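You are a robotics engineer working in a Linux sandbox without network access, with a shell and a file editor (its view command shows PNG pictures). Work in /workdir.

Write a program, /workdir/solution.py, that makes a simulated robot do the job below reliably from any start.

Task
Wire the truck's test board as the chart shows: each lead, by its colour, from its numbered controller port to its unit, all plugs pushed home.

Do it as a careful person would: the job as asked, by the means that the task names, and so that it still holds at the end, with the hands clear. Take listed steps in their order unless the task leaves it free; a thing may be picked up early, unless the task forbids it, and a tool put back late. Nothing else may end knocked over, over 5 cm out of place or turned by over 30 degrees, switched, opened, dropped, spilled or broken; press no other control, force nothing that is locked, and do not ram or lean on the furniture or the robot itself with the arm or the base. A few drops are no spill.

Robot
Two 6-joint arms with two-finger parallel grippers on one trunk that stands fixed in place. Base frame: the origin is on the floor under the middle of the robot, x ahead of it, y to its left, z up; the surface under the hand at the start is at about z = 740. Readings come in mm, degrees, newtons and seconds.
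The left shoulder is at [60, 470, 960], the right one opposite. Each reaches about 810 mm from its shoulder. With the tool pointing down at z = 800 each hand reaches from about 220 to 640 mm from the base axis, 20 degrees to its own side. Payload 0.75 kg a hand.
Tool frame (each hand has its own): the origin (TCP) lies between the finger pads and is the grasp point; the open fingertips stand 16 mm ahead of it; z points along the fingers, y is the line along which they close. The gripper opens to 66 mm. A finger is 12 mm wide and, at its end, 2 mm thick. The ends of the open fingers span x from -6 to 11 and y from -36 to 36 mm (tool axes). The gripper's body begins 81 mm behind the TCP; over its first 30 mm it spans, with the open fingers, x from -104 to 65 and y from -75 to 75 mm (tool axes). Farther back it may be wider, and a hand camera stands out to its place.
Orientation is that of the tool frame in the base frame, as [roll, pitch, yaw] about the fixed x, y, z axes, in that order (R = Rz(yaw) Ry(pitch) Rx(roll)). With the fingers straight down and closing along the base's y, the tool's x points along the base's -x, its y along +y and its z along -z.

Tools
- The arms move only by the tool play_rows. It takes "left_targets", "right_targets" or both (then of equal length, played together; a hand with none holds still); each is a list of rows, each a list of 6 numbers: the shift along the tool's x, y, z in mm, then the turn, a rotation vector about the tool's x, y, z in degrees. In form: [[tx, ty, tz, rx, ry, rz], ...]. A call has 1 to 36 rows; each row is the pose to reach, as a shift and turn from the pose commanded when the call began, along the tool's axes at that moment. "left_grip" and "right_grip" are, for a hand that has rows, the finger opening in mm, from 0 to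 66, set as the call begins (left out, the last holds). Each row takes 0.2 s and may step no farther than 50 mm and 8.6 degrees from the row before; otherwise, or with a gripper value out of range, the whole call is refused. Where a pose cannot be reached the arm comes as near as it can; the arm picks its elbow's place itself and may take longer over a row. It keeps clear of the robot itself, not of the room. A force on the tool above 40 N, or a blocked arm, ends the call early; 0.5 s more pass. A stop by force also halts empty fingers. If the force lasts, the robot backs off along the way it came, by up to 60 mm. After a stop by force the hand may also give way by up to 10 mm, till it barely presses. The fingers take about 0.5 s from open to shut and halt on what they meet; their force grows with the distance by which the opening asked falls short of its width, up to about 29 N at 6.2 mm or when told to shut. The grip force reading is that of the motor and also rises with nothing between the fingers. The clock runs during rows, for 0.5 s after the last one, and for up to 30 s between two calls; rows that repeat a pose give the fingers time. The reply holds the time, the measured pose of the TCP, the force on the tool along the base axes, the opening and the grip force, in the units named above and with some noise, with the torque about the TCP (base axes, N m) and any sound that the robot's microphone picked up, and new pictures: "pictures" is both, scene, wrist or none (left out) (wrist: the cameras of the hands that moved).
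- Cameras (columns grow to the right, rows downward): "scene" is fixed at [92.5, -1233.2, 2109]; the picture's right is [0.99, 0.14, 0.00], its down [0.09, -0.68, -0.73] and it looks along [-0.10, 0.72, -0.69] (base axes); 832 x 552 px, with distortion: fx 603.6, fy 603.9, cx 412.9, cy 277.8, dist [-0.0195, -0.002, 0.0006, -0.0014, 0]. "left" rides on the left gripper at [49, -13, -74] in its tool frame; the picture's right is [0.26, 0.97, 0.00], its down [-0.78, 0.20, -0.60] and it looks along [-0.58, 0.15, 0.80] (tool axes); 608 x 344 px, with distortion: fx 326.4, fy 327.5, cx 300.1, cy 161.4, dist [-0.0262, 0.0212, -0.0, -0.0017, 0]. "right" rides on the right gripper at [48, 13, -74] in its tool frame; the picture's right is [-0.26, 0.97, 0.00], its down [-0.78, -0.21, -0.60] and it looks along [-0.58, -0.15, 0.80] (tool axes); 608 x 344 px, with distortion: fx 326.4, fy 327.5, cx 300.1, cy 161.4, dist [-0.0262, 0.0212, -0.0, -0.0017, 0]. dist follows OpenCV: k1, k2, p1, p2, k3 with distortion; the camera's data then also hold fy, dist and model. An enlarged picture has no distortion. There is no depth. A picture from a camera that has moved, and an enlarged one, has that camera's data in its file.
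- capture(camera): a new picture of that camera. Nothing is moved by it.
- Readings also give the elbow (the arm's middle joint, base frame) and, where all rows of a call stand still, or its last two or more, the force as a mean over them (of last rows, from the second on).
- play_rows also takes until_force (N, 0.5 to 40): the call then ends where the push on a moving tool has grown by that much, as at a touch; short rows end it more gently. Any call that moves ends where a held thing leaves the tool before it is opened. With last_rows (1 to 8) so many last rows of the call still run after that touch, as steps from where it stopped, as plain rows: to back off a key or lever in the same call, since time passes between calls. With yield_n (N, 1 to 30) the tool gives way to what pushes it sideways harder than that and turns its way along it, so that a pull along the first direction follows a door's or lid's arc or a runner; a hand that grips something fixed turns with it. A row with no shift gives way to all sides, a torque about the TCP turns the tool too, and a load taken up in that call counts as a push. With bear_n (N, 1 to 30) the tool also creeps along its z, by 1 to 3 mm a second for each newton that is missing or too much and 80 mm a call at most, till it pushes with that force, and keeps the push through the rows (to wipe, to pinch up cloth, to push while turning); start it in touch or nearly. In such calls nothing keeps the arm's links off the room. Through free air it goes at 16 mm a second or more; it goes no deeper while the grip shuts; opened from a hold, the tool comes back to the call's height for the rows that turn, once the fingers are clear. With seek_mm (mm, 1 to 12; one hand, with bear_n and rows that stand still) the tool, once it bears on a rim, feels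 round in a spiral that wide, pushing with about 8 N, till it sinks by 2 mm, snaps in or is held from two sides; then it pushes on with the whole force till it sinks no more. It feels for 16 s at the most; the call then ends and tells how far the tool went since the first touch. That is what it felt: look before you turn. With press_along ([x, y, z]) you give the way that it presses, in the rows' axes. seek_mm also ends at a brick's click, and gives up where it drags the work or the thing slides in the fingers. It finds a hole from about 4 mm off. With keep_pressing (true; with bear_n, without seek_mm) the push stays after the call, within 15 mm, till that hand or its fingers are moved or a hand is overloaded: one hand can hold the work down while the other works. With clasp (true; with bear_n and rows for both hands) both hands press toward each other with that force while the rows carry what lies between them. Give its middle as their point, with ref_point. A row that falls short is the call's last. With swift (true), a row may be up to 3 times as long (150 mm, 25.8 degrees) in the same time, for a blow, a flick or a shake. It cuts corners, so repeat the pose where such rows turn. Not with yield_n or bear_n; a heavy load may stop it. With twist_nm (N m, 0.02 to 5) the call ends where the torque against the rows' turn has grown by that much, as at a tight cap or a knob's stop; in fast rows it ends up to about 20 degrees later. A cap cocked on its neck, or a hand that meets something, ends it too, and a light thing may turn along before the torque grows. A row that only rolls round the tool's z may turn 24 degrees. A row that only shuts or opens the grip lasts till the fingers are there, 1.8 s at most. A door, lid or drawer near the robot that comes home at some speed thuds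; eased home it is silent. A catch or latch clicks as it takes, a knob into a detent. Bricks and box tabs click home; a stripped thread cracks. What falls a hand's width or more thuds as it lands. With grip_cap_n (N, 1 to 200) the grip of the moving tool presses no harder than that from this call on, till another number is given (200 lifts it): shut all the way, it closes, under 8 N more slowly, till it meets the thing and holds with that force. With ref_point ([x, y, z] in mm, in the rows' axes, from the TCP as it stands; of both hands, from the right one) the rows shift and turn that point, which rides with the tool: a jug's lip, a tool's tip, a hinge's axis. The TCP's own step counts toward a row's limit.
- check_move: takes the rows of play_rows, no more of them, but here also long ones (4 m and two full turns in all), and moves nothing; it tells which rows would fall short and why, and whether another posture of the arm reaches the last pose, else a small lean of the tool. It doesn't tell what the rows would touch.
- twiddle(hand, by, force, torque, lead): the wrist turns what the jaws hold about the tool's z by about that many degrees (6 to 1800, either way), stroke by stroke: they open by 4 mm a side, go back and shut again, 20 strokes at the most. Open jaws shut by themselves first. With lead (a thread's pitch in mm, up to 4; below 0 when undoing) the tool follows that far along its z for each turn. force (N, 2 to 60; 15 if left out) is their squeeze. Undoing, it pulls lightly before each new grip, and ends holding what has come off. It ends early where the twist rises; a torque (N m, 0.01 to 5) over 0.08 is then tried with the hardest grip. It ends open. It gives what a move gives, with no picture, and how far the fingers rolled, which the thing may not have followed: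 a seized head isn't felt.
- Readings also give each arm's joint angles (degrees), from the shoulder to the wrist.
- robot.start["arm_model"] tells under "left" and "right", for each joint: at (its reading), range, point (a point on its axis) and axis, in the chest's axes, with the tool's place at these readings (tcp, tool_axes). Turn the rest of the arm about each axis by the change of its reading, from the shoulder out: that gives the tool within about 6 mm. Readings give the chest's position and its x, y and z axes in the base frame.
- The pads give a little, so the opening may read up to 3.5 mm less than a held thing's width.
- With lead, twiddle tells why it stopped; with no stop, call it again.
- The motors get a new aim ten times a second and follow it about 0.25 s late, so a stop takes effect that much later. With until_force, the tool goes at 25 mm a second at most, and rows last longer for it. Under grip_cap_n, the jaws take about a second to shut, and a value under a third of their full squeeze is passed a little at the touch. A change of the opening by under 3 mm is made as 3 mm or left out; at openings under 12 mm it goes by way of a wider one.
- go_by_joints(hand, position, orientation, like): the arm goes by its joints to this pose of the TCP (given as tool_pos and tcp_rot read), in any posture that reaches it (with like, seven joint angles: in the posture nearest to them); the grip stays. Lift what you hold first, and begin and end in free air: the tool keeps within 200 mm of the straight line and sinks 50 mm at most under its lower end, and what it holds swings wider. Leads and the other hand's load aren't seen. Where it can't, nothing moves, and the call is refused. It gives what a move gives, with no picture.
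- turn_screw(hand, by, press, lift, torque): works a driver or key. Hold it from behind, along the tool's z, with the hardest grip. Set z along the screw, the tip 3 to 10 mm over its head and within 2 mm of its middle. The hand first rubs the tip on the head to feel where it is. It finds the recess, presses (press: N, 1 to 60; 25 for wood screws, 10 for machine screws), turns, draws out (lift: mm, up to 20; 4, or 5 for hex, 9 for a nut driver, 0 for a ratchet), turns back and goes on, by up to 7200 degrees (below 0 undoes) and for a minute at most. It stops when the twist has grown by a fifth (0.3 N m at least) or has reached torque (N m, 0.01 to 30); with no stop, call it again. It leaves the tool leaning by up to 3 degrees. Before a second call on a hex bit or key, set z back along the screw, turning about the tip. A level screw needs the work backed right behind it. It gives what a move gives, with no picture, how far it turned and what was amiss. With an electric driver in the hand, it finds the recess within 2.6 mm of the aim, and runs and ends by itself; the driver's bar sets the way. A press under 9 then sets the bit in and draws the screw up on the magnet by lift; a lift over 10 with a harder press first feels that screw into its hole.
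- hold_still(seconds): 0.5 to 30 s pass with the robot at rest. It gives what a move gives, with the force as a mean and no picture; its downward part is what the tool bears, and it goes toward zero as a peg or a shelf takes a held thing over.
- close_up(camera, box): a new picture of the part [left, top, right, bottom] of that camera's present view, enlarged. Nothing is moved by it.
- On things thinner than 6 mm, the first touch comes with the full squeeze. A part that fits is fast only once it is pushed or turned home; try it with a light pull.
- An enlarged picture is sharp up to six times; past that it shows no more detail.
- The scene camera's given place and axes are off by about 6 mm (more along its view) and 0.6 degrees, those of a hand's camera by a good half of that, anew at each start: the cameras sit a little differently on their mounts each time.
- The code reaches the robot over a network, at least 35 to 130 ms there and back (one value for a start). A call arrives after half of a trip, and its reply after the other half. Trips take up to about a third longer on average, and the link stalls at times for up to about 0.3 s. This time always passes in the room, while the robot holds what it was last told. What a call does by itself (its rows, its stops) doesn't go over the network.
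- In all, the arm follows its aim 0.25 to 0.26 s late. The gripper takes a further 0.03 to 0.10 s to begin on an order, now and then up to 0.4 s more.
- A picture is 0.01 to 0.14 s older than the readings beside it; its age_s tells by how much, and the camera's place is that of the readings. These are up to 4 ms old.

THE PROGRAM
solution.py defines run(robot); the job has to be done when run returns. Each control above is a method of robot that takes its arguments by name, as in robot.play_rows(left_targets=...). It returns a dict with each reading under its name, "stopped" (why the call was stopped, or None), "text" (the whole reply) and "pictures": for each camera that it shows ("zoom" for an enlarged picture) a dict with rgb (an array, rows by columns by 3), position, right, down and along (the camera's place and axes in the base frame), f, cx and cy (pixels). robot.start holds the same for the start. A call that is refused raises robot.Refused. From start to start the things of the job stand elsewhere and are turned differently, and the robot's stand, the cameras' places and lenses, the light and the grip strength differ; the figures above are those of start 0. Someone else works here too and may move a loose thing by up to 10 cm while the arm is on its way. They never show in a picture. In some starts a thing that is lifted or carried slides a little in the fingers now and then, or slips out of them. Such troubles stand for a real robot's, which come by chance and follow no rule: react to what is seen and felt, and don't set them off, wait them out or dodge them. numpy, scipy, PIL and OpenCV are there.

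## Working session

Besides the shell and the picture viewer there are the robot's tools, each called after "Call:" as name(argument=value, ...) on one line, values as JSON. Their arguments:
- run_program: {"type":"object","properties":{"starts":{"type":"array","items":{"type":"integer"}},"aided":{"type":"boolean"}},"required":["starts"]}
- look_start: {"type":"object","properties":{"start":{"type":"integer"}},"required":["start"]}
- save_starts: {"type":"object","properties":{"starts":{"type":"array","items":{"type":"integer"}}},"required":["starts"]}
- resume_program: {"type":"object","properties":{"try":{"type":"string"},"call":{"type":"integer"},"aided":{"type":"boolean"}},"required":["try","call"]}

Start 0 reads:
clock: 0.0
left_tool_pos: [267.8, 110.9, 1077.5]
left_tcp_rot: [179.5, -0.4, -180.0]
left_ft_force: [-0.2, -0.7, 0.3]
left_moment: [-0.01, 0.0, 0.0]
left_finger_gap: 66.1
left_grasp_force: 0.0
left_joint angles: [59.9, 11.7, 0.0, 71.4, 0.1, 97.5, 59.8]
left_elbow: [120.1, 367.0, 1242.1]
right_tool_pos: [338.7, -104.9, 1035.2]
right_tcp_rot: [-179.5, -0.4, -179.9]
right_ft_force: [0.4, -0.4, -1.3]
right_moment: [-0.01, -0.02, 0.03]
right_finger_gap: 66.1
right_grasp_force: 0.0
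right_joint angles: [52.6, 20.7, 0.0, 66.3, 0.1, 93.7, 52.6]
right_elbow: [158.0, -341.1, 1219.1]
chest position: [0.1, -0.0, 960.1]
chest axes: [[1.0, 0.0004, 0.0], [-0.0004, 1.0, 0.0], [0.0, 0.0, 1.0]]
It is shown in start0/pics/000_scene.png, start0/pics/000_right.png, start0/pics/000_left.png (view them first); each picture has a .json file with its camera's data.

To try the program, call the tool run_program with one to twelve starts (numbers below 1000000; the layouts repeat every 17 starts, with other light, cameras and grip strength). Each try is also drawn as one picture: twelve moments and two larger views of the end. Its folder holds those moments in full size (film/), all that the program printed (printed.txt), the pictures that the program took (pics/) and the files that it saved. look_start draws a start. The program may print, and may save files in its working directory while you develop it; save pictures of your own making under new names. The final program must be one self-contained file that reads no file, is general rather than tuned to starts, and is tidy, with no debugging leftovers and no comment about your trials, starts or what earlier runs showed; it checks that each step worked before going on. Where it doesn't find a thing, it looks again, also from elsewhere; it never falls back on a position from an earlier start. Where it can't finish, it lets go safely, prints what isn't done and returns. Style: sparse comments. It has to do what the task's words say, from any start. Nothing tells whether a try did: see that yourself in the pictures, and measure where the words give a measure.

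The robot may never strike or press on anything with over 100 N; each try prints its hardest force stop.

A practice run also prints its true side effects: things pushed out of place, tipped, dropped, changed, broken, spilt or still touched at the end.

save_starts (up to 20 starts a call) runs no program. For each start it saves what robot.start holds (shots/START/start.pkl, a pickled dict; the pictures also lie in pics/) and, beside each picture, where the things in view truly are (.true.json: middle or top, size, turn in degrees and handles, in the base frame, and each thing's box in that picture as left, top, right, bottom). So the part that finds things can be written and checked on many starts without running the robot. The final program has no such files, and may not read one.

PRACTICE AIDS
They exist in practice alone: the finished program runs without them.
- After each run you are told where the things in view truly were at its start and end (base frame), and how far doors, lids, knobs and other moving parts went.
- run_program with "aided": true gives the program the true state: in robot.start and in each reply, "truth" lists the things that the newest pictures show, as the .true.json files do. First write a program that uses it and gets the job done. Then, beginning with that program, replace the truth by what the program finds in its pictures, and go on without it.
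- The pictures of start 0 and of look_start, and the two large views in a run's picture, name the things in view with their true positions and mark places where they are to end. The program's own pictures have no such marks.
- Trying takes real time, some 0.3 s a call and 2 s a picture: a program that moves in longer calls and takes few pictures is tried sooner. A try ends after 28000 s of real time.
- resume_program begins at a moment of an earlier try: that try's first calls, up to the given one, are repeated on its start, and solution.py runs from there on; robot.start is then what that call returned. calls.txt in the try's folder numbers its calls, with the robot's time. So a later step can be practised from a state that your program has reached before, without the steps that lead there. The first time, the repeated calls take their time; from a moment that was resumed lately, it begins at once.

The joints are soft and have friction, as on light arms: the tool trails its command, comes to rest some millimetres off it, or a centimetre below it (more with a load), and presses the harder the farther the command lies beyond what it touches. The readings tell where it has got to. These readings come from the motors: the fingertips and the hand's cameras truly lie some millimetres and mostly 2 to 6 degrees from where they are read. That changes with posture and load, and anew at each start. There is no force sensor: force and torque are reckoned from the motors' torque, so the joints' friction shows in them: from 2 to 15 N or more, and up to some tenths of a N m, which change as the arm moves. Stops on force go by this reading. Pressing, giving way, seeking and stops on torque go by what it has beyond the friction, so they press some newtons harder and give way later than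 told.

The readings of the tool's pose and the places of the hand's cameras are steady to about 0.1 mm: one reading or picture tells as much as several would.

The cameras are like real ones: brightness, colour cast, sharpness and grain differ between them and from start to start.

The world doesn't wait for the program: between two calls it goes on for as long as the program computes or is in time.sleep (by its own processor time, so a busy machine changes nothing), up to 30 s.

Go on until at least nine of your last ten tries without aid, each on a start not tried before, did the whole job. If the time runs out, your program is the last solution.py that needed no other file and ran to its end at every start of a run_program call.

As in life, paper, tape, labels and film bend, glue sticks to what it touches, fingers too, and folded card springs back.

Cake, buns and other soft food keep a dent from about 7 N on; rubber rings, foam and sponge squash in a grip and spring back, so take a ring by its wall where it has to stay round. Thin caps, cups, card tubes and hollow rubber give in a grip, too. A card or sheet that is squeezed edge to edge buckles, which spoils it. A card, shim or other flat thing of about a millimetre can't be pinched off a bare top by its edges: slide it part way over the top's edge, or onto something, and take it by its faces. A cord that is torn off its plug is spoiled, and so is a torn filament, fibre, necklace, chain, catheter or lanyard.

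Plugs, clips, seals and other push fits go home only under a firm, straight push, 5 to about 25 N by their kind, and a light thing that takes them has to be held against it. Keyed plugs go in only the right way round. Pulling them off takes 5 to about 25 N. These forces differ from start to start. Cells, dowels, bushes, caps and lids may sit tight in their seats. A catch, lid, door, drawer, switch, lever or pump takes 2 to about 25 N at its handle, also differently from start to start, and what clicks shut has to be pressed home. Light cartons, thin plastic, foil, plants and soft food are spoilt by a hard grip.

```bash
cd /workdir; ls -laR . | head -50; cat start0/pics/*.json; nproc; free -g; python3 -c "import sys, numpy, scipy, cv2, PIL; print(sys.version, numpy.__version__, scipy.__version__, cv2.__version__, PIL.__version__)"; pip list 2>/dev/null
```

```text
.:
total 16
drwxr-xr-x  4 agent agent 4096 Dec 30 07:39 .
drwxr-xr-x 22 root  root  4096 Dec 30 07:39 ..
drwxr-xr-x  2 agent agent 4096 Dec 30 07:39 pics
drwxr-xr-x  3 agent agent 4096 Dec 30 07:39 start0

./pics:
total 8
drwxr-xr-x 2 agent agent 4096 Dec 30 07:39 .
drwxr-xr-x 4 agent agent 4096 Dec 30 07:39 ..

./start0:
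total 12
drwxr-xr-x 3 agent agent 4096 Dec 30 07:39 .
drwxr-xr-x 4 agent agent 4096 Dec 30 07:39 ..
drwxr-xr-x 2 agent agent 4096 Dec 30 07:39 pics

./start0/pics:
total 1300
drwxr-xr-x 2 agent agent   4096 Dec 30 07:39 .
drwxr-xr-x 3 agent agent   4096 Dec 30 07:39 ..
-rw-r--r-- 1 agent agent    270 Jan  1  1970 000_left.json
-rw-r--r-- 1 agent agent 288413 Jan  1  1970 000_left.png
-rw-r--r-- 1 agent agent    274 Jan  1  1970 000_right.json
-rw-r--r-- 1 agent agent 297870 Jan  1  1970 000_right.png
-rw-r--r-- 1 agent agent    274 Jan  1  1970 000_scene.json
-rw-r--r-- 1 agent agent 717684 Jan  1  1970 000_scene.png
{"position": [219.3, 97.4, 1150.0], "right": [-0.2569, 0.9664, 0.0102], "down": [0.7796, 0.201, 0.5932], "along": [0.5713, 0.1603, -0.805], "f": 326.4, "cx": 300.1, "cy": 161.4, "fy": 327.5, "dist": [-0.0262, 0.0212, -0.0, -0.0017, 0], "model": "radial", "age_s": 0.029}{"position": [290.8, -90.6, 1109.4], "right": [0.2536, 0.9673, -0.0105], "down": [0.7804, -0.1982, 0.5932], "along": [0.5716, -0.1587, -0.805], "f": 326.4, "cx": 300.1, "cy": 161.4, "fy": 327.5, "dist": [-0.0262, 0.0212, -0.0, -0.0017, 0], "model": "radial", "age_s": 0.042}{"position": [92.5, -1233.2, 2109.0], "right": [0.9905, 0.1372, 0.0], "down": [0.094, -0.6787, -0.7284], "along": [-0.0999, 0.7215, -0.6852], "f": 603.6, "cx": 412.9, "cy": 277.8, "fy": 603.9, "dist": [-0.0195, -0.002, 0.0006, -0.0014, 0], "model": "radial", "age_s": 0.038}2
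               total        used        free      shared  buff/cache   available
Mem:               3           0           3           0           0           3
Swap:              0           0           0
3.13.15 (main, Aug  5 2026, 12:25:43) [GCC 15.3.0] 2.3.5 1.16.1 4.12.0 12.3.0
```

View /workdir/start0/pics/000_scene.png

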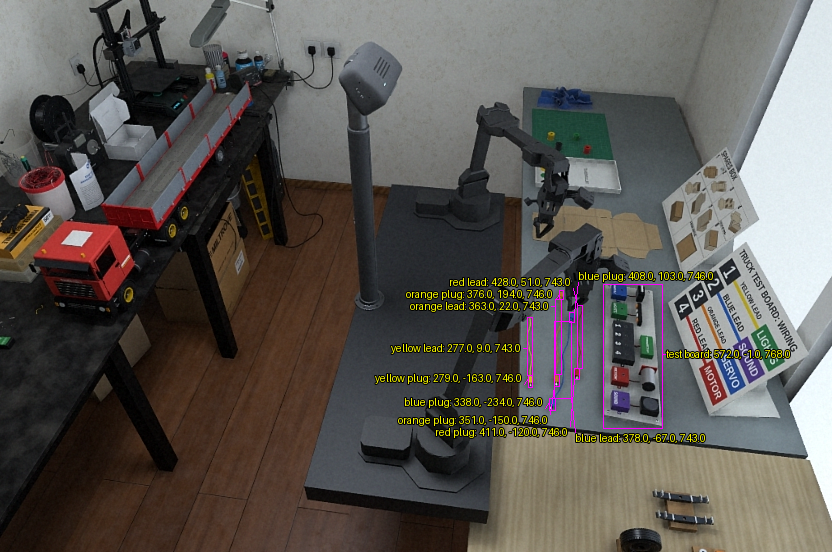

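View /workdir/start0/pics/000_right.png

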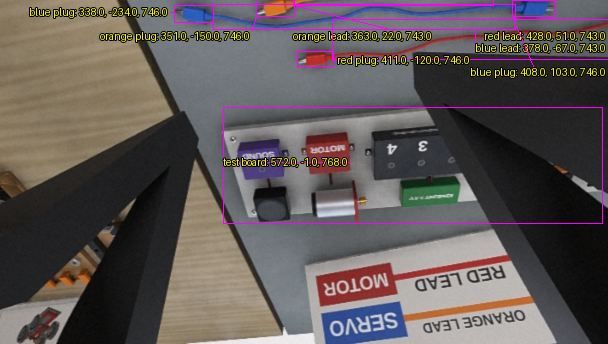

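View /workdir/start0/pics/000_left.png

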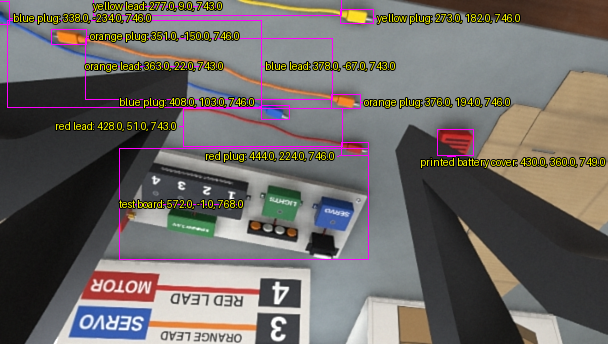

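Call:
save_starts(starts=[0,1,2,3,4,5,6,7,8,9,10,11,12,13,14,15,16])

```text
shots/0: start.pkl, pics/000_scene.true.json, pics/000_right.true.json, pics/000_left.true.json
shots/1: start.pkl, pics/000_scene.true.json, pics/000_right.true.json, pics/000_left.true.json
shots/2: start.pkl, pics/000_scene.true.json, pics/000_right.true.json, pics/000_left.true.json
shots/3: start.pkl, pics/000_scene.true.json, pics/000_right.true.json, pics/000_left.true.json
shots/4: start.pkl, pics/000_scene.true.json, pics/000_right.true.json, pics/000_left.true.json
shots/5: start.pkl, pics/000_scene.true.json, pics/000_right.true.json, pics/000_left.true.json
shots/6: start.pkl, pics/000_scene.true.json, pics/000_right.true.json, pics/000_left.true.json
shots/7: start.pkl, pics/000_scene.true.json, pics/000_right.true.json, pics/000_left.true.json
shots/8: start.pkl, pics/000_scene.true.json, pics/000_right.true.json, pics/000_left.true.json
shots/9: start.pkl, pics/000_scene.true.json, pics/000_right.true.json, pics/000_left.true.json
shots/10: start.pkl, pics/000_scene.true.json, pics/000_right.true.json, pics/000_left.true.json
shots/11: start.pkl, pics/000_scene.true.json, pics/000_right.true.json, pics/000_left.true.json
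shots/12: start.pkl, pics/000_scene.true.json, pics/000_right.true.json, pics/000_left.true.json
shots/13: start.pkl, pics/000_scene.true.json, pics/000_right.true.json, pics/000_left.true.json
shots/14: start.pkl, pics/000_scene.true.json, pics/000_right.true.json, pics/000_left.true.json
shots/15: start.pkl, pics/000_scene.true.json, pics/000_right.true.json, pics/000_left.true.json
shots/16: start.pkl, pics/000_scene.true.json, pics/000_right.true.json, pics/000_left.true.json
```

```bash
cd /workdir; ls -R shots/0; cat shots/0/pics/000_scene.true.json; echo; python3 -c "
import pickle
d=pickle.load(open('shots/0/start.pkl','rb'))
for k,v in d.items():
    if k=='pictures':
        for c,p in v.items():
            print(c,{kk:(vv if kk!='rgb' else vv.shape) for kk,vv in p.items()})
    else: print(k,':',v)
"
```

```text
shots/0:
pics
start.pkl

shots/0/pics:
000_left.json
000_left.png
000_left.true.json
000_right.json
000_right.png
000_right.true.json
000_scene.json
000_scene.png
000_scene.true.json
{"time_s": 0.0, "things": [{"name": "orange lead", "centre": [363.0, 22.0, 743.0], "corners": [[351.0, -133.0, 746.0], [351.0, -133.0, 746.0], [375.0, 176.0, 746.0], [375.0, 176.0, 746.0]], "top_z": 746.0, "box": [555, 299, 561, 374]}, {"name": "orange plug", "centre": [376.0, 194.0, 746.0], "size": [12.0, 12.0, 40.0], "yaw": -84.0, "tilt": 90, "foot_top_z": [740.0, 752.0], "box": [559, 290, 563, 299]}, {"name": "orange plug", "centre": [351.0, -150.0, 746.0], "size": [12.0, 12.0, 40.0], "yaw": -107.0, "tilt": 90, "foot_top_z": [740.0, 752.0], "box": [554, 374, 559, 386]}, {"name": "yellow lead", "centre": [277.0, 9.0, 743.0], "corners": [[273.0, 164.0, 746.0], [279.0, -146.0, 746.0], [279.0, -146.0, 746.0], [273.0, 164.0, 746.0]], "top_z": 746.0, "box": [527, 317, 532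, 375]}, {"name": "yellow plug", "centre": [273.0, 182.0, 746.0], "size": [12.0, 12.0, 40.0], "yaw": -79.0, "tilt": 90, "foot_top_z": [740.0, 752.0]}, {"name": "yellow plug", "centre": [279.0, -163.0, 746.0], "size": [12.0, 12.0, 40.0], "yaw": -108.0, "tilt": 90, "foot_top_z": [740.0, 752.0], "box": [528, 375, 532, 387]}, {"name": "red lead", "centre": [428.0, 51.0, 743.0], "corners": [[413.0, -103.0, 746.0], [413.0, -103.0, 746.0], [442.0, 206.0, 746.0], [442.0, 206.0, 746.0]], "top_z": 746.0, "box": [577, 305, 582, 368]}, {"name": "red plug", "centre": [444.0, 224.0, 746.0], "size": [12.0, 12.0, 40.0], "yaw": -70.0, "tilt": 90, "foot_top_z": [740.0, 752.0]}, {"name": "red plug", "centre": [411.0, -120.0, 746.0], "size": [12.0, 12.0, 40.0], "yaw": -125.0, "tilt": 90, "foot_top_z": [740.0, 752.0], "box": [574, 368, 579, 379]}, {"name": "blue lead", "centre": [378.0, -67.0, 743.0], "corners": [[344.0, -217.0, 746.0], [344.0, -217.0, 746.0], [403.0, 86.0, 746.0], [403.0, 86.0, 746.0]], "top_z": 746.0, "box": [554, 321, 571, 398]}, {"name": "blue plug", "centre": [408.0, 103.0, 746.0], "size": [12.0, 12.0, 40.0], "yaw": -67.0, "tilt": 90, "foot_top_z": [740.0, 752.0], "box": [569, 312, 574, 322]}, {"name": "blue plug", "centre": [338.0, -234.0, 746.0], "size": [12.0, 12.0, 40.0], "yaw": -127.0, "tilt": 90, "foot_top_z": [740.0, 752.0], "box": [549, 398, 555, 410]}, {"name": "test board", "centre": [572.0, -1.0, 768.0], "size": [520.0, 150.0, 55.0], "yaw": -95.0, "tilt": 0, "foot_top_z": [740.0, 795.0], "box": [603, 284, 662, 428]}, {"name": "printed battery cover", "centre": [430.0, 360.0, 749.0], "size": [44.0, 72.0, 18.0], "yaw": -85.0, "tilt": 0, "foot_top_z": [740.0, 758.0]}]}
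stopped : None
text : clock: 0.0
left_tool_pos: [267.8, 110.9, 1077.5]
left_tcp_rot: [179.5, -0.4, -180.0]
left_ft_force: [-0.2, -0.7, 0.3]
left_moment: [-0.01, 0.0, 0.0]
left_finger_gap: 66.1
left_grasp_force: 0.0
left_joint angles: [59.9, 11.7, 0.0, 71.4, 0.1, 97.5, 59.8]
left_elbow: [120.1, 367.0, 1242.1]
right_tool_pos: [338.7, -104.9, 1035.2]
right_tcp_rot: [-179.5, -0.4, -179.9]
right_ft_force: [0.4, -0.4, -1.3]
right_moment: [-0.01, -0.02, 0.03]
right_finger_gap: 66.1
right_grasp_force: 0.0
right_joint angles: [52.6, 20.7, 0.0, 66.3, 0.1, 93.7, 52.6]
right_elbow: [158.0, -341.1, 1219.1]
chest position: [0.1, -0.0, 960.1]
chest axes: [[1.0, 0.0004, 0.0], [-0.0004, 1.0, 0.0], [0.0, 0.0, 1.0]]
clock : 0.0
left_tool_pos : [267.8, 110.9, 1077.5]
left_tcp_rot : [179.5, -0.4, -180.0]
left_ft_force : [-0.2, -0.7, 0.3]
left_moment : [-0.01, 0.0, 0.0]
left_finger_gap : 66.1
left_grasp_force : 0.0
left_joint angles : [59.9, 11.7, 0.0, 71.4, 0.1, 97.5, 59.8]
left_elbow : [120.1, 367.0, 1242.1]
right_tool_pos : [338.7, -104.9, 1035.2]
right_tcp_rot : [-179.5, -0.4, -179.9]
right_ft_force : [0.4, -0.4, -1.3]
right_moment : [-0.01, -0.02, 0.03]
right_finger_gap : 66.1
right_grasp_force : 0.0
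right_joint angles : [52.6, 20.7, 0.0, 66.3, 0.1, 93.7, 52.6]
right_elbow : [158.0, -341.1, 1219.1]
chest position : [0.1, -0.0, 960.1]
chest axes : [[1.0, 0.0004, 0.0], [-0.0004, 1.0, 0.0], [0.0, 0.0, 1.0]]
scene {'position': array([   92.5, -1233.2,  2109. ]), 'right': array([0.9905, 0.1372, 0.    ]), 'down': array([ 0.094 , -0.6787, -0.7284]), 'along': array([-0.0999,  0.7215, -0.6852]), 'f': 603.6, 'cx': 412.9, 'cy': 277.8, 'fy': 603.9, 'dist': array([-0.0195, -0.002 ,  0.0006, -0.0014,  0.    ]), 'model': 'radial', 'age_s': 0.038, 'rgb': (552, 832, 3)}
right {'position': array([ 290.8,  -90.6, 1109.4]), 'right': array([ 0.2536,  0.9673, -0.0105]), 'down': array([ 0.7804, -0.1982,  0.5932]), 'along': array([ 0.5716, -0.1587, -0.805 ]), 'f': 326.4, 'cx': 300.1, 'cy': 161.4, 'fy': 327.5, 'dist': array([-0.0262,  0.0212, -0.    , -0.0017,  0.    ]), 'model': 'radial', 'age_s': 0.042, 'rgb': (344, 608, 3)}
left {'position': array([ 219.3,   97.4, 1150. ]), 'right': array([-0.2569,  0.9664,  0.0102]), 'down': array([0.7796, 0.201 , 0.5932]), 'along': array([ 0.5713,  0.1603, -0.805 ]), 'f': 326.4, 'cx': 300.1, 'cy': 161.4, 'fy': 327.5, 'dist': array([-0.0262,  0.0212, -0.    , -0.0017,  0.    ]), 'model': 'radial', 'age_s': 0.029, 'rgb': (344, 608, 3)}
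arm_model : {'left': {'at': [59.87, 11.74, 0.0, 71.44, 0.14, 97.49, 59.79], 'range': [[-175.0, 175.0], [-104.0, 70.0], [0.0, 0.0], [2.0, 178.0], [-175.0, 175.0], [-105.0, 126.0], [-175.0, 175.0]], 'point': [[60.0, 470.0, -48.0], [60.0, 470.0, 0.0], [60.0, 470.0, 0.0], [119.9, 366.8, 281.6], [219.6, 195.0, 305.4], [269.4, 109.1, 317.2], [268.6, 110.1, 212.5]], 'axis': [[0.0, 0.0, -1.0], [0.8649, 0.502, 0.0], [0.0, 0.0, 0.0], [0.8649, 0.502, 0.0], [-0.4984, 0.8588, -0.1188], [0.865, 0.5017, -0.0024], [0.0079, -0.0089, 0.9999]], 'slides': [False, False, False, False, False, False, False], 'tcp': [267.9, 110.9, 117.5], 'tool_axes': [[-1.0, 0.0009, 0.0072], [0.001, 1.0, 0.0089], [-0.0072, 0.0089, -0.9999]]}, 'right': {'at': [52.65, 20.74, 0.0, 66.29, 0.06, 93.65, 52.55], 'range': [[-175.0, 175.0], [-104.0, 70.0], [0.0, 0.0], [2.0, 178.0], [-175.0, 175.0], [-105.0, 126.0], [-175.0, 175.0]], 'point': [[60.0, -470.0, -48.1], [60.0, -470.0, 0.0], [60.0, -470.0, 0.0], [158.2, -341.3, 259.5], [279.4, -182.5, 269.8], [340.0, -103.1, 275.0], [339.2, -104.1, 170.3]], 'axis': [[0.0, 0.0, 1.0], [-0.7949, 0.6067, 0.0], [0.0, 0.0, 0.0], [-0.7949, 0.6067, 0.0], [0.6059, 0.7938, 0.0518], [-0.7949, 0.6067, 0.0011], [-0.0081, -0.0088, -0.9999]], 'slides': [False, False, False, False, False, False, False], 'tcp': [338.5, -104.9, 75.3], 'tool_axes': [[-1.0, -0.0008, 0.0074], [-0.0009, 1.0, -0.0088], [-0.0073, -0.0088, -0.9999]]}}
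```

View /workdir/shots/0/pics/000_scene.png

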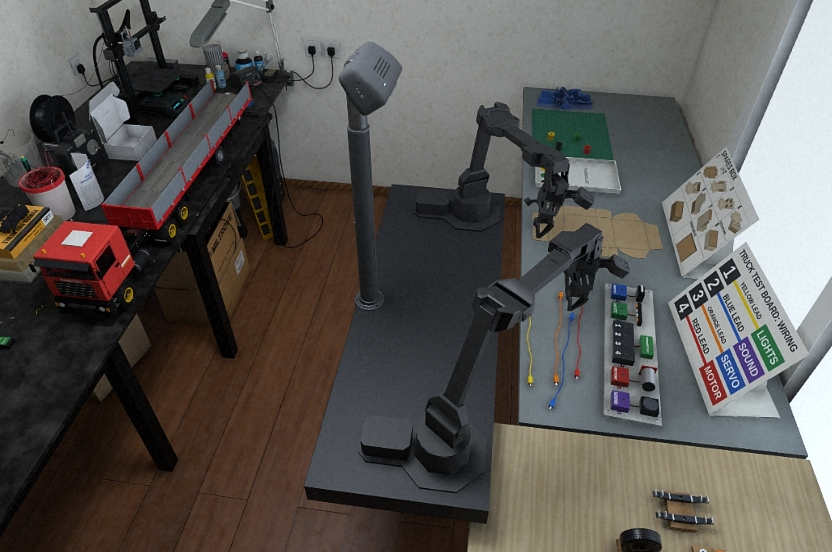

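```bash
cd /workdir; mkdir -p v; cat > mont.py <<'E'
import cv2, numpy as np, json, pickle
ims=[]
for s in range(17):
    im=cv2.imread(f'shots/{s}/pics/000_scene.png')
    im=cv2.resize(im,None,fx=0.6,fy=0.6,interpolation=cv2.INTER_AREA)
    cv2.putText(im,str(s),(5,25),0,1,(0,255,255),2)
    ims.append(im)
ims.append(ims[0]*0)
cv2.imwrite('v/m1.png',np.vstack([np.hstack(ims[i*3:i*3+3]) for i in range(3)]))
cv2.imwrite('v/m2.png',np.vstack([np.hstack(ims[i*3:i*3+3]) for i in range(3,6)]))
for s in range(17):
    d=pickle.load(open(f'shots/{s}/start.pkl','rb'))
    print(s,d['left_tool_pos'],d['right_tool_pos'],d['chest position'],d['chest axes'][0],d['pictures']['scene']['position'],d['pictures']['scene']['along'])
    seen=set()
    for c in ['scene','left','right']:
        for t in json.load(open(f'shots/{s}/pics/000_{c}.true.json'))['things']:
            k=(t['name'],tuple(t['centre']))
            if k in seen or 'lead' in t['name']: continue
            seen.add(k)
    T=[]
    out={}
    for c in ['scene','left','right']:
        for t in json.load(open(f'shots/{s}/pics/000_{c}.true.json'))['things']:
            if 'lead' in t['name']: continue
            out[(t['name'],tuple(t['centre']))]=t.get('yaw')
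    print('   ','; '.join(f"{k[0].replace(' plug','')} {int(k[1][0])},{int(k[1][1])},{int(k[1][2])} y{int(v)}" for k,v in sorted(out.items())))
E
python3 mont.py
```

```text
0 [267.8, 110.9, 1077.5] [338.7, -104.9, 1035.2] [0.1, -0.0, 960.1] [1.0, 0.0004, 0.0] [   92.5 -1233.2  2109. ] [-0.0999  0.7215 -0.6852]
    blue 338,-234,746 y-127; blue 408,103,746 y-67; orange 351,-150,746 y-107; orange 376,194,746 y-84; printed battery cover 430,360,749 y-85; red 411,-120,746 y-125; red 444,224,746 y-70; test board 572,-1,768 y-95; yellow 273,182,746 y-79; yellow 279,-163,746 y-108
1 [367.6, 199.3, 990.2] [346.9, -71.9, 1016.1] [0.0, 0.1, 960.0] [1.0, 0.0004, 0.0] [ 145.6 1246.2 1750.7] [-0.2379 -0.737  -0.6326]Traceback (most recent call last):
  File "/workdir/mont.py", line 26, in <module>
    print('   ','; '.join(f"{k[0].replace(' plug','')} {int(k[1][0])},{int(k[1][1])},{int(k[1][2])} y{int(v)}" for k,v in sorted(out.items())))
                ~~~~~~~~~^^^^^^^^^^^^^^^^^^^^^^^^^^^^^^^^^^^^^^^^^^^^^^^^^^^^^^^^^^^^^^^^^^^^^^^^^^^^^^^^^^^^^^^^^^^^^^^^^^^^^^^^^^^^^^^^^^^^^
  File "/workdir/mont.py", line 26, in <genexpr>
    print('   ','; '.join(f"{k[0].replace(' plug','')} {int(k[1][0])},{int(k[1][1])},{int(k[1][2])} y{int(v)}" for k,v in sorted(out.items())))
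                                                                                                      ~~~^^^
TypeError: int() argument must be a string, a bytes-like object or a real number, not 'NoneType'
```

View /workdir/v/m1.png

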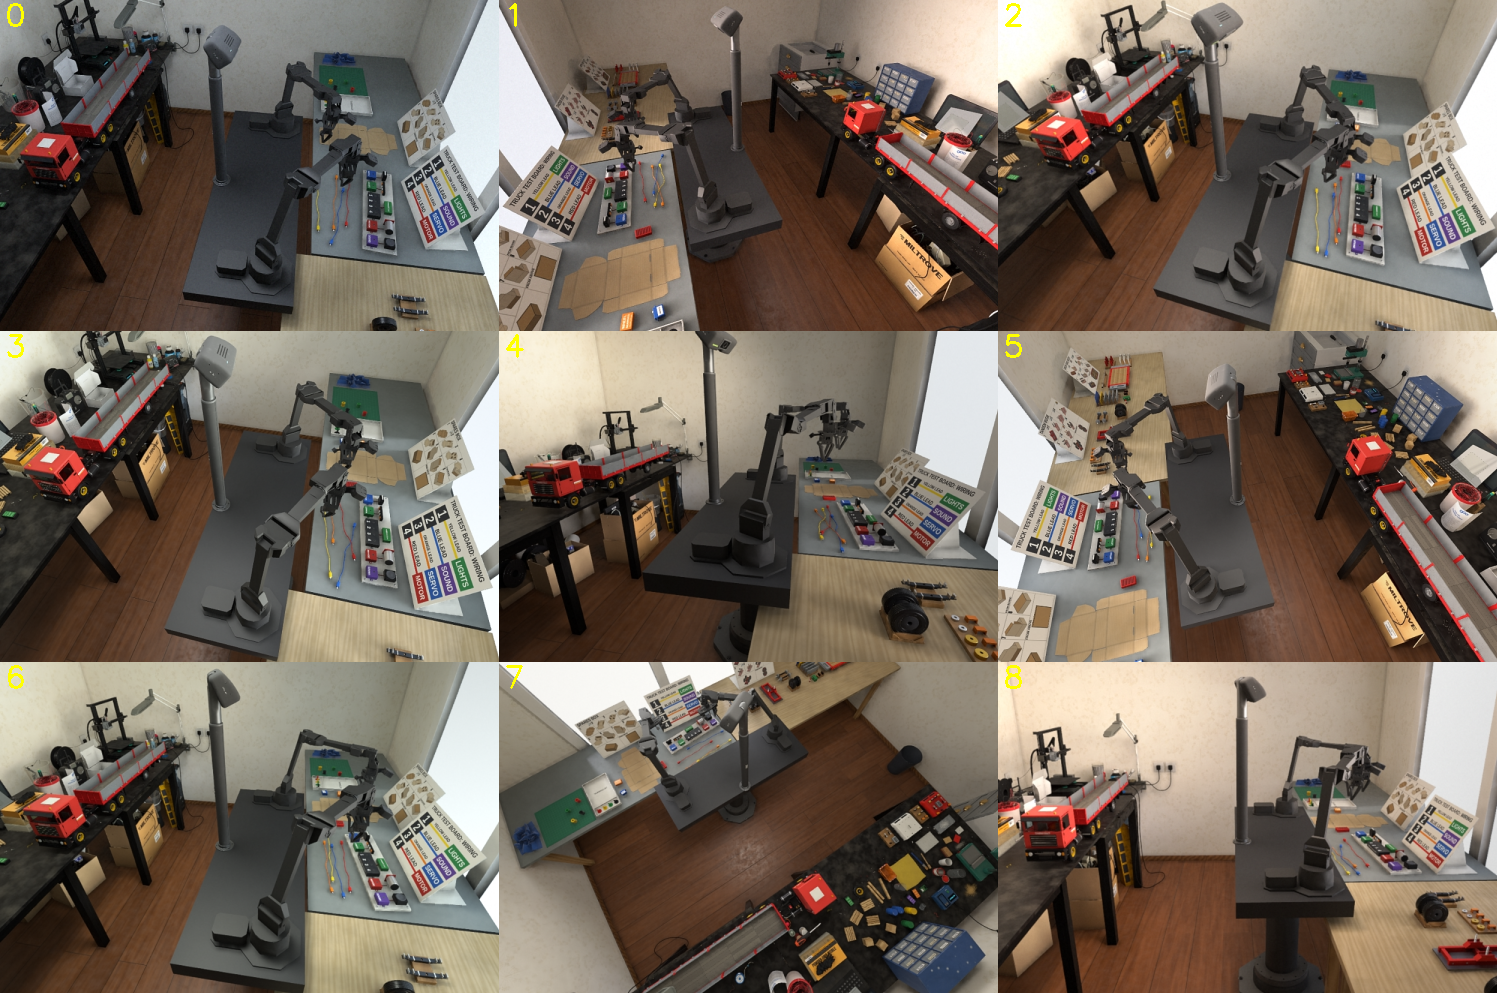

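View /workdir/v/m2.png

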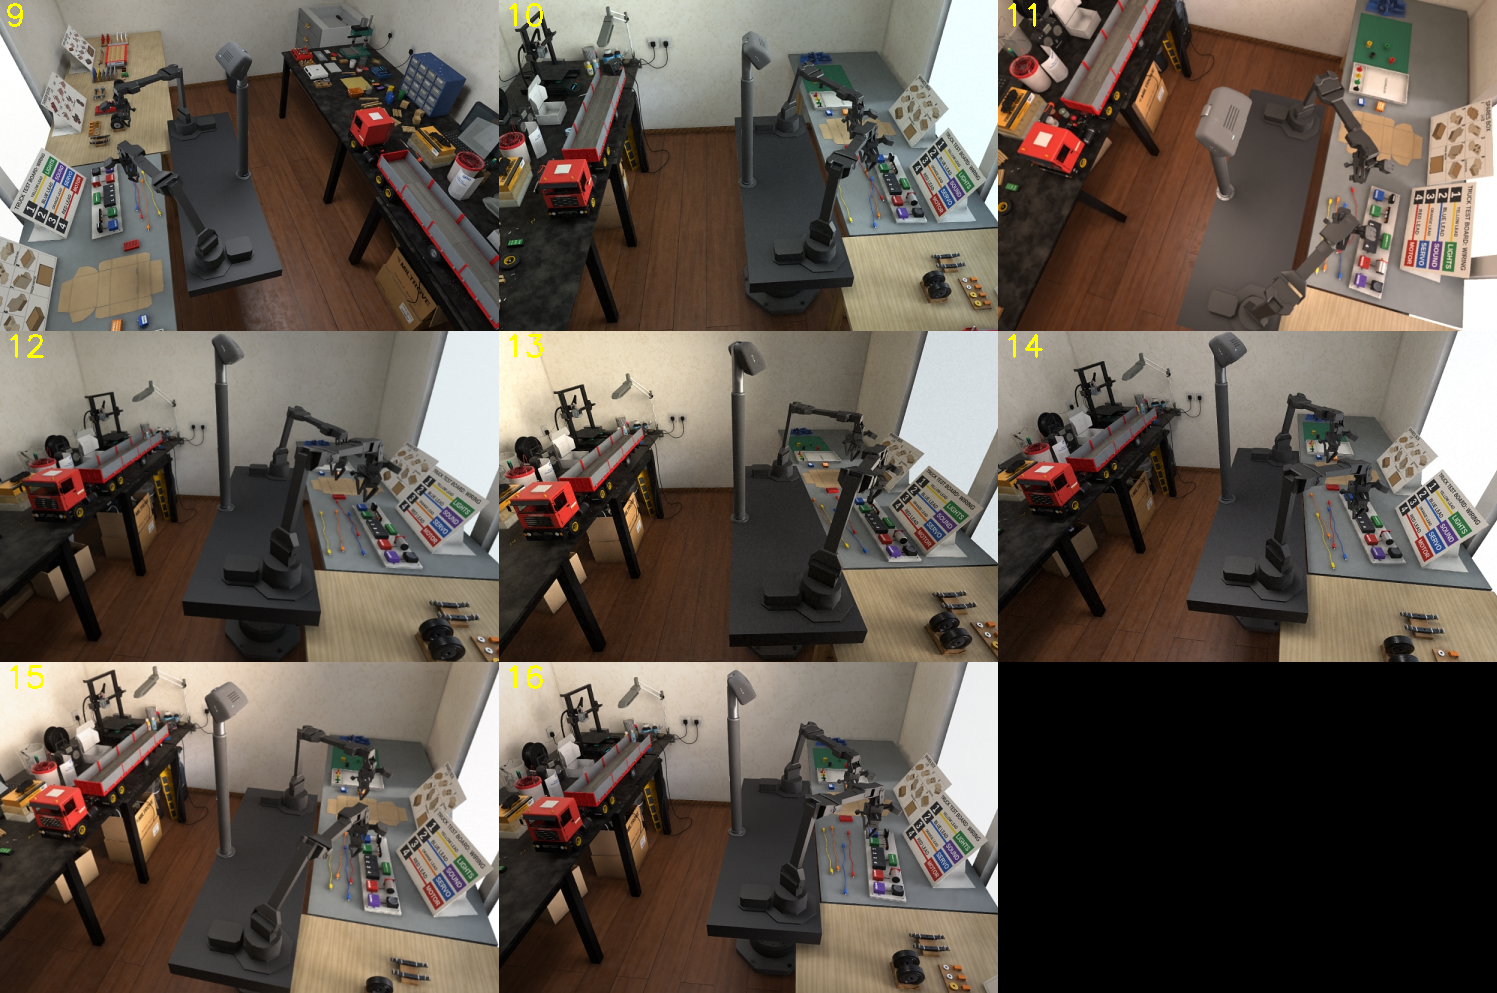

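```bash
cd /workdir; cat > mont.py <<'E'
import cv2, numpy as np, json, pickle
for s in range(17):
    d=pickle.load(open(f'shots/{s}/start.pkl','rb'))
    print(s,d['left_tool_pos'],d['right_tool_pos'],d['chest position'][2],d['pictures']['scene']['position'],d['pictures']['scene']['f'],d['pictures']['left']['f'],d['pictures']['left']['rgb'].shape)
    out={}
    for c in ['scene','left','right']:
        for t in json.load(open(f'shots/{s}/pics/000_{c}.true.json'))['things']:
            if 'lead' in t['name']: continue
            out[(t['name'],tuple(t['centre']))]=t.get('yaw')
    print('   ','; '.join(f"{k[0].replace(' plug','')} {int(k[1][0])},{int(k[1][1])},{int(k[1][2])} y{v}" for k,v in sorted(out.items())))
ims=[]
for s in range(17):
    for c in ['left','right']:
        im=cv2.imread(f'shots/{s}/pics/000_{c}.png')
        im=cv2.resize(im,(400,226),interpolation=cv2.INTER_AREA)[::-1,::-1].copy()
        cv2.putText(im,str(s)+c[0],(5,25),0,1,(0,255,255),2)
        ims.append(im)
ims+= [ims[0]*0]*2
cv2.imwrite('v/m1.png',np.vstack([np.hstack(ims[i*4:i*4+4]) for i in range(5)]))
cv2.imwrite('v/m2.png',np.vstack([np.hstack(ims[i*4:i*4+4]) for i in range(5,9)]))
E
python3 mont.py
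```

```text
0 [267.8, 110.9, 1077.5] [338.7, -104.9, 1035.2] 960.1 [   92.5 -1233.2  2109. ] 603.6 326.4 (344, 608, 3)
    blue 338,-234,746 y-127.0; blue 408,103,746 y-67.0; orange 351,-150,746 y-107.0; orange 376,194,746 y-84.0; printed battery cover 430,360,749 y-85.0; red 411,-120,746 y-125.0; red 444,224,746 y-70.0; test board 572,-1,768 y-95.0; yellow 273,182,746 y-79.0; yellow 279,-163,746 y-108.0
1 [367.6, 199.3, 990.2] [346.9, -71.9, 1016.1] 960.0 [ 145.6 1246.2 1750.7] 419.3 326.4 (344, 608, 3)
    blue 257,-184,746 y163.0; blue 323,155,746 y-35.0; orange 282,256,746 y-68.0; printed battery cover 380,410,749 y-85.0; red 370,197,746 y-60.0; red 400,-148,746 y-113.0; spares box right back ear 502,487,741 yNone; spares box right front ear 325,487,741 yNone; spares box right side 414,487,741 yNone; test board 516,96,768 y-90.0; wiring chart 757,132,873 y-101.0; yellow 320,248,746 y-89.0
2 [333.7, 119.1, 982.1] [277.0, -84.5, 1047.2] 959.9 [ 212.5 -945.6 1804.5] 476.2 326.4 (344, 608, 3)
    blue 334,-239,746 y-109.0; blue 341,107,746 y-71.0; orange 344,178,746 y-77.0; orange 370,-166,746 y-106.0; printed battery cover 380,360,749 y-85.0; red 370,237,746 y-35.0; red 378,-109,746 y-131.0; spares box right front ear 325,437,741 yNone; spares box right side 414,437,741 yNone; test board 494,34,768 y-91.0; yellow 255,113,746 y-73.0; yellow 297,-230,746 y-102.0
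3 [316.6, 159.9, 1065.8] [263.0, -122.1, 1084.2] 960.1 [ 133.6 -852.  1948.4] 491.6 326.4 (344, 608, 3)
    blue 384,-246,746 y-111.0; blue 452,92,746 y-83.0; orange 333,316,746 y-77.0; orange 352,-29,746 y-106.0; printed battery cover 430,360,749 y-85.0; red 371,241,746 y-38.0; red 450,-93,746 y-80.0; spares box right front ear 375,437,741 yNone; test board 555,52,768 y-89.0; yellow 349,-208,746 y-101.0
4 [392.2, 296.8, 1075.2] [279.7, -77.7, 1084.7] 960.1 [  179.4 -1193.4  1285.6] 454.6 326.4 (344, 608, 3)
    blue 367,131,746 y-71.0; blue 369,-213,746 y-101.0; orange 290,194,746 y-59.0; orange 385,-139,746 y-75.0; printed battery cover 380,410,749 y-85.0; red 302,-69,746 y-146.0; spares box right back ear 502,487,741 yNone; spares box right front ear 325,487,741 yNone; spares box right side 414,487,741 yNone; test board 501,75,768 y-87.0; yellow 298,-119,746 y-166.0; yellow 329,219,746 y-66.0
5 [282.0, 66.4, 1062.8] [356.9, -217.4, 1044.7] 960.1 [ -51.6  907.3 2047.8] 439.2 326.4 (344, 608, 3)
    blue 366,52,746 y-63.0; blue 407,-291,746 y-101.0; orange 311,-142,746 y-95.0; orange 336,203,746 y-80.0; printed battery cover 430,310,749 y-85.0; red 383,182,746 y-61.0; red 409,-162,746 y-114.0; test board 558,-62,768 y-92.0; yellow 311,127,746 y-73.0; yellow 314,-218,746 y-103.0
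6 [455.4, 307.2, 1014.7] [340.6, -96.2, 1031.7] 959.9 [   78.4 -1013.1  1667.1] 460.3 326.4 (344, 608, 3)
    blue 331,193,746 y-69.0; blue 353,-151,746 y-108.0; orange 293,216,746 y100.0; orange 305,-129,746 y96.0; printed battery cover 380,410,749 y-85.0; red 385,-115,746 y-119.0; red 386,230,746 y-65.0; spares box right back ear 502,487,741 yNone; spares box right lid wing 592,498,741 yNone; spares box right side 414,487,741 yNone; test board 515,54,768 y-83.0; yellow 314,-62,746 y145.0
7 [432.1, 351.8, 1015.6] [350.8, -46.6, 998.3] 960.1 [-827.5  388.9 2257.9] 335.4 326.4 (344, 608, 3)
    blue 399,-147,746 y-108.0; blue 409,198,746 y-73.0; printed battery cover 380,460,749 y-85.0; red 360,-11,746 y-113.0; spares box 414,650,741 y-90.0; spares box back wall 503,650,741 yNone; spares box front wall 324,650,741 yNone; spares box right back ear 502,537,741 yNone; spares box right front ear 325,537,741 yNone; spares box right lid wing 592,548,741 yNone; spares box right side 414,537,741 yNone; test board 528,91,768 y-85.0
8 [440.2, 308.6, 1023.4] [277.7, -83.8, 1082.2] 959.9 [ -237.3 -1953.2  1568.3] 729.2 326.4 (344, 608, 3)
    blue 310,-182,746 y-131.0; blue 312,158,746 y-108.0; orange 317,-105,746 y-87.0; printed battery cover 380,410,749 y-85.0; red 353,247,746 y-61.0; red 378,-97,746 y-114.0; spares box right back ear 502,487,741 yNone; spares box right front ear 325,487,741 yNone; spares box right lid wing 592,498,741 yNone; spares box right side 414,487,741 yNone; test board 505,72,768 y-85.0; yellow 266,-180,746 y-104.0
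9 [352.1, 39.0, 1002.5] [365.4, -318.2, 1077.7] 959.9 [  75.9 1240.1 2181.9] 543.4 326.4 (344, 608, 3)
    blue 401,30,746 y-56.0; blue 438,-314,746 y-103.0; orange 344,172,746 y-38.0; orange 370,-173,746 y-171.0; printed battery cover 430,260,749 y-85.0; red 377,94,746 y-9.0; red 412,-250,746 y-160.0; spares box right front ear 375,337,741 yNone; spares box right side 464,337,741 yNone; test board 571,-86,768 y-85.0; yellow 282,94,746 y-62.0; yellow 363,-241,746 y-109.0
10 [326.5, 137.0, 1010.9] [318.0, -155.4, 1037.8] 960.0 [ -316.5 -1643.5  2267.5] 729.2 326.4 (344, 608, 3)
    blue 383,-252,746 y-174.0; blue 467,82,746 y-106.0; orange 420,-192,746 y-112.0; orange 456,151,746 y101.0; printed battery cover 430,360,749 y-85.0; red 442,272,746 y155.0; red 475,-72,746 y39.0; spares box right front ear 375,437,741 yNone; spares box right side 464,437,741 yNone; test board 578,14,768 y-93.0; yellow 276,-211,746 y-109.0
11 [312.2, 167.8, 1062.3] [269.2, -108.3, 1079.5] 959.9 [  -3.3 -377.1 2254.7] 510.3 326.4 (344, 608, 3)
    blue 384,117,746 y-65.0; blue 412,-224,746 y-103.0; orange 338,-207,746 y-110.0; orange 343,138,746 y-81.0; printed battery cover 430,360,749 y-85.0; red 391,-112,749 y16.0; red 408,209,746 y-81.0; spares box right front ear 375,437,741 yNone; spares box right side 464,437,741 yNone; test board 554,-8,768 y-94.0; yellow 304,-228,746 y-110.0; yellow 307,118,746 y-80.0
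12 [330.5, 126.8, 982.2] [369.3, -196.6, 1030.6] 960.1 [   23.3 -1195.3  1490.4] 461.4 326.4 (344, 608, 3)
    blue 428,-188,746 y-120.0; blue 444,157,746 y32.0; orange 341,-169,746 y-115.0; orange 378,175,746 y-87.0; printed battery cover 430,360,749 y-85.0; red 406,299,746 y-35.0; red 442,-43,746 y-78.0; spares box right front ear 375,437,741 yNone; spares box right side 464,437,741 yNone; test board 561,-10,768 y-89.0; yellow 278,-198,746 y-112.0; yellow 292,148,746 y-82.0
13 [380.2, 253.3, 1048.2] [343.0, -87.0, 1011.9] 960.0 [ -200.1 -1096.9  1598.1] 460.1 326.4 (344, 608, 3)
    blue 368,-154,746 y-101.0; orange 237,302,746 y-75.0; printed battery cover 380,410,749 y-85.0; red 369,-13,746 y-121.0; red 385,332,746 y-68.0; spares box right back ear 502,487,741 yNone; spares box right front ear 325,487,741 yNone; spares box right lid wing 592,498,741 yNone; spares box right side 414,487,741 yNone; test board 522,38,768 y-90.0; yellow 265,229,746 y-75.0; yellow 293,-115,746 y-105.0
14 [276.0, 89.2, 1060.3] [350.2, -228.3, 990.9] 960.0 [   36.4 -1168.9  1699.7] 471.2 326.4 (344, 608, 3)
    blue 333,95,746 y-82.0; blue 367,-248,746 y-95.0; leaf spring 580,-524,767 y-90.0; orange 246,221,746 y-71.0; orange 310,-119,746 y-105.0; printed battery cover 380,310,749 y-85.0; red 326,-188,746 y-138.0; red 341,158,746 y-37.0; spares box right front ear 325,387,741 yNone; test board 517,-7,768 y-82.0; yellow 268,37,746 y-71.0; yellow 307,-307,746 y-102.0
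15 [378.1, 284.4, 1059.5] [353.2, -7.7, 956.4] 960.1 [  183.  -1232.1  1930.9] 603.8 326.4 (344, 608, 3)
    blue 350,266,746 y-70.0; blue 367,-79,746 y-104.0; orange 316,43,746 y-114.0; orange 349,387,746 y-86.0; printed battery cover 380,460,749 y-85.0; red 377,24,746 y-119.0; red 385,369,746 y-67.0; spares box right front ear 325,537,741 yNone; spares box right side 414,537,741 yNone; test board 494,126,768 y-87.0; wiring chart 750,119,873 y-74.0; yellow 288,-32,746 y-106.0
16 [331.9, 123.7, 998.1] [372.9, -188.8, 1003.3] 959.9 [    9.9 -1470.8  1860.2] 599.6 326.4 (344, 608, 3)
    blue 307,-289,746 y-112.0; blue 337,55,746 y-76.0; orange 290,-132,746 y-110.0; orange 293,213,746 y-80.0; printed battery cover 380,310,749 y-85.0; red 356,-172,746 y-122.0; red 377,173,746 y-69.0; spares box right front ear 325,387,741 yNone; spares box right side 414,387,741 yNone; test board 512,-61,768 y-97.0; yellow 245,189,746 y-78.0; yellow 259,-156,746 y-107.0
```

View /workdir/v/m1.png

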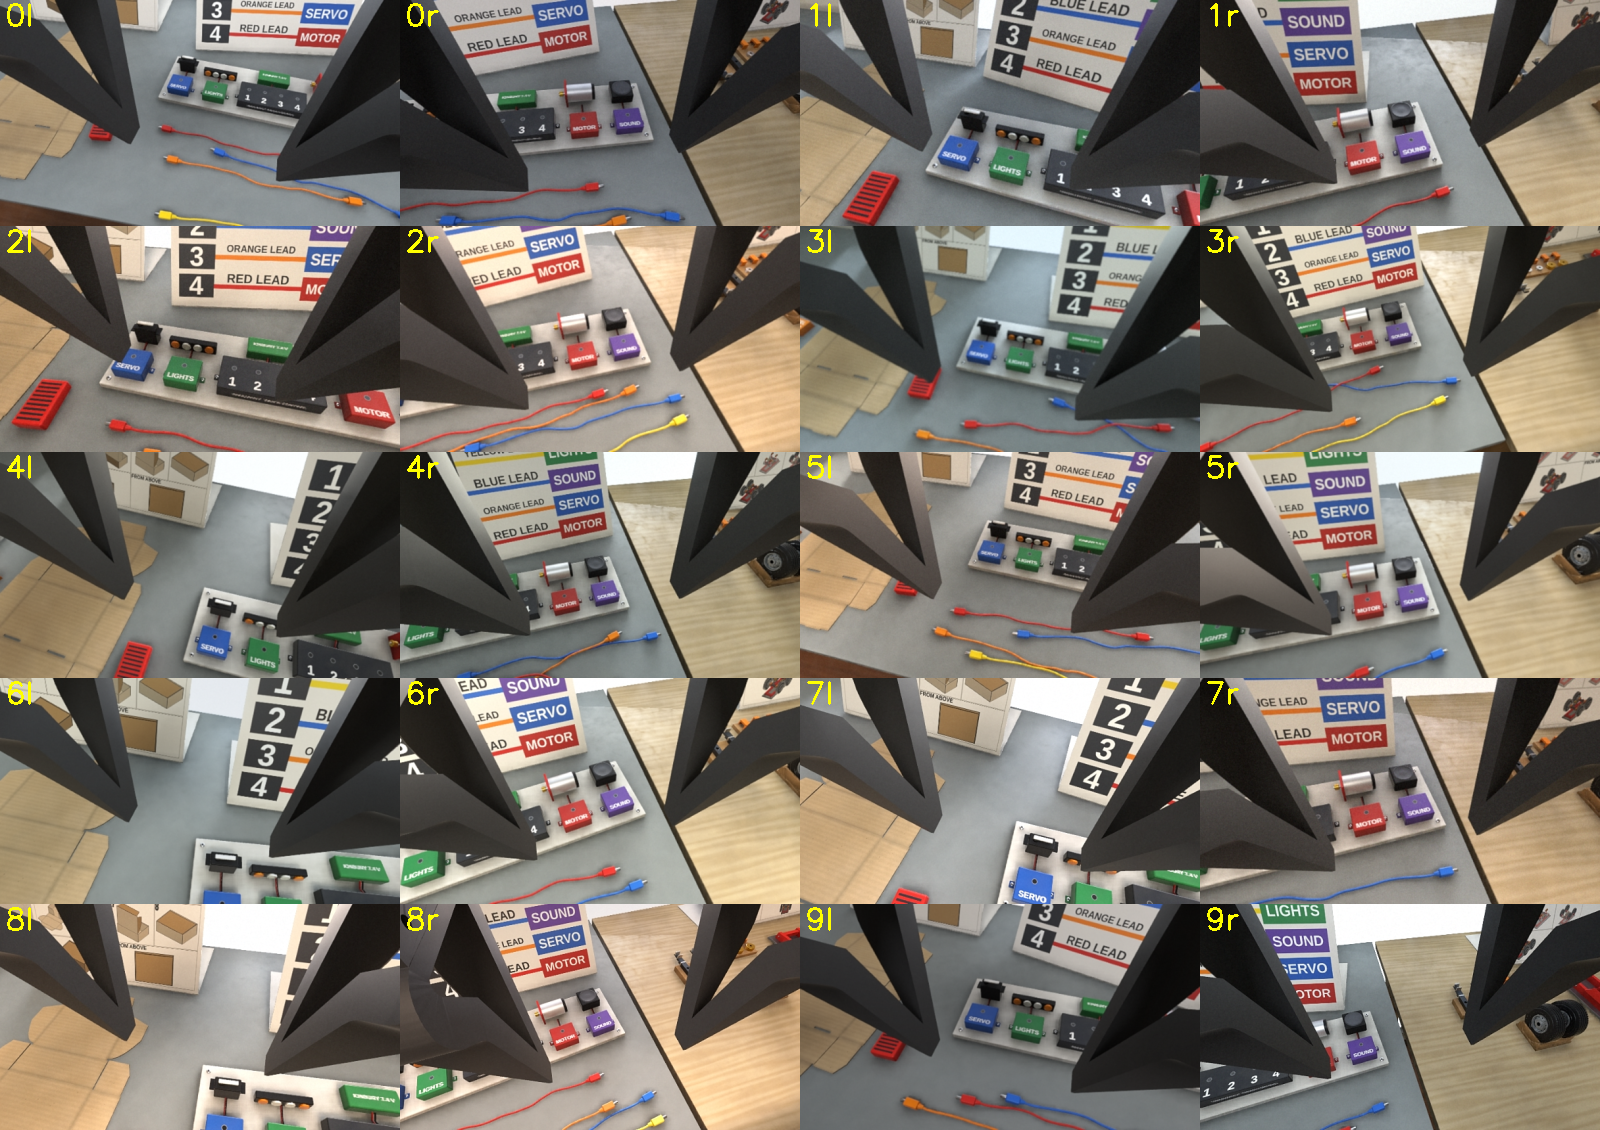

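```bash
cd /workdir; cat > lib0.py <<'E'
import numpy as np, cv2, pickle, json, time
from scipy.spatial.transform import Rotation as Rot
np.set_printoptions(precision=2, suppress=True, linewidth=160)
def unit(v):
    v=np.asarray(v,float); return v/np.linalg.norm(v)
def rpy(a): return Rot.from_euler('xyz',a,degrees=True).as_matrix()
def rv(v): return Rot.from_rotvec(v,degrees=True).as_matrix()
def torv(R): return Rot.from_matrix(R).as_rotvec(degrees=True)
DOWN=np.diag([-1.,1,-1])
def tilted(az,tilt,roll=0):
    return rv([0,0,az])@rv([0,-tilt,0])@DOWN@rv([0,0,roll])
class Bot:
    def __init__(s,robot):
        s.r=robot; s.last=robot.start; s.log=[]
    def pose(s,h): return np.array(s.last[h+'_tool_pos']),rpy(s.last[h+'_tcp_rot'])
    def call(s,name,**k):
        r=getattr(s.r,name)(**k)
        if 'left_tool_pos' in r: s.last=r
        return r
    def rows(s,h,p,R,step=25,ang=6,hold=1):
        p0,R0=s.pose(h)
        d=R0.T@(np.asarray(p)-p0); w=torv(R0.T@R)
        n=int(max(1,np.ceil(np.linalg.norm(d)/step),np.ceil(np.linalg.norm(w)/ang)))
        rows=[list(map(float,np.r_[d,w]*(i+1)/n)) for i in range(n)]
        return rows+[rows[-1]]*hold
    def move(s,h,p,R,grip=None,step=25,ang=6,hold=1,**k):
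        rows=s.rows(h,p,R,step,ang,hold)
        k[h+'_targets']=rows
        if grip is not None: k[h+'_grip']=grip
        r=s.call('play_rows',**k)
        p1,R1=s.pose(h)
        print(h,'move',np.array(p),'err',p1-p,torv(R1@R.T),'F',r[h+'_ft_force'],'gap',r[h+'_finger_gap'],r['stopped'])
        return r
    def pic(s,cam,box=None):
        r=s.call('capture',camera=cam) if box is None else s.call('close_up',camera=cam,box=[float(b) for b in box])
        p=r['pictures'][cam if box is None else 'zoom']
        s.log.append((cam,box,p,{k:v for k,v in s.last.items() if k not in('pictures',)},r.get('truth')))
        return p
    def save(s,n='log.pkl'): pickle.dump(s.log,open(n,'wb'))
def project(c,P):
    P=np.atleast_2d(P)-c['position']
    x=P@c['right']/(P@c['along']); y=P@c['down']/(P@c['along'])
    return np.c_[c['cx']+c['f']*x,c['cy']+c['f']*y]
E
cat lib0.py > solution.py; cat >> solution.py <<'E'
def run(robot):
    b=Bot(robot)
    print(robot.start['truth'])
    r=b.move('right',[430,-130,860],tilted(30,0))
    print(r['text'])
    r=b.move('right',[430,-130,860],tilted(30,0))
    c=b.pic('right')
    r=robot.close_up(camera='right',box=[200,100,400,213]); print(r.keys(),r['text'],{k:(v if k!='rgb' else v.shape) for k,v in r['pictures']['zoom'].items()})
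    r=b.move('right',[480,-100,850],tilted(40,10))
    c=b.pic('right')
    b.pic('right',[200,100,400,213])
    b.pic('right',[150,50,450,300])
    r=b.move('right',[400,-135,800],tilted(-30,0))
    r=b.move('right',[400,-135,800],tilted(-30,0))
    c=b.pic('right')
    r=b.move('right',[370,-125,780],tilted(-10,0))
    c=b.pic('right')
    u=project(c,[411,-120,746])[0]
    b.pic('right',[u[0]-100,max(0,u[1]-57),u[0]+100,max(0,u[1]-57)+114])
    u=project(robot.start['pictures']['scene'],[370,-125,850])[0]
    b.pic('scene',[u[0]-90,u[1]-70,u[0]+90,u[1]+50])
    b.save()
E
```

```text
(no output)
```

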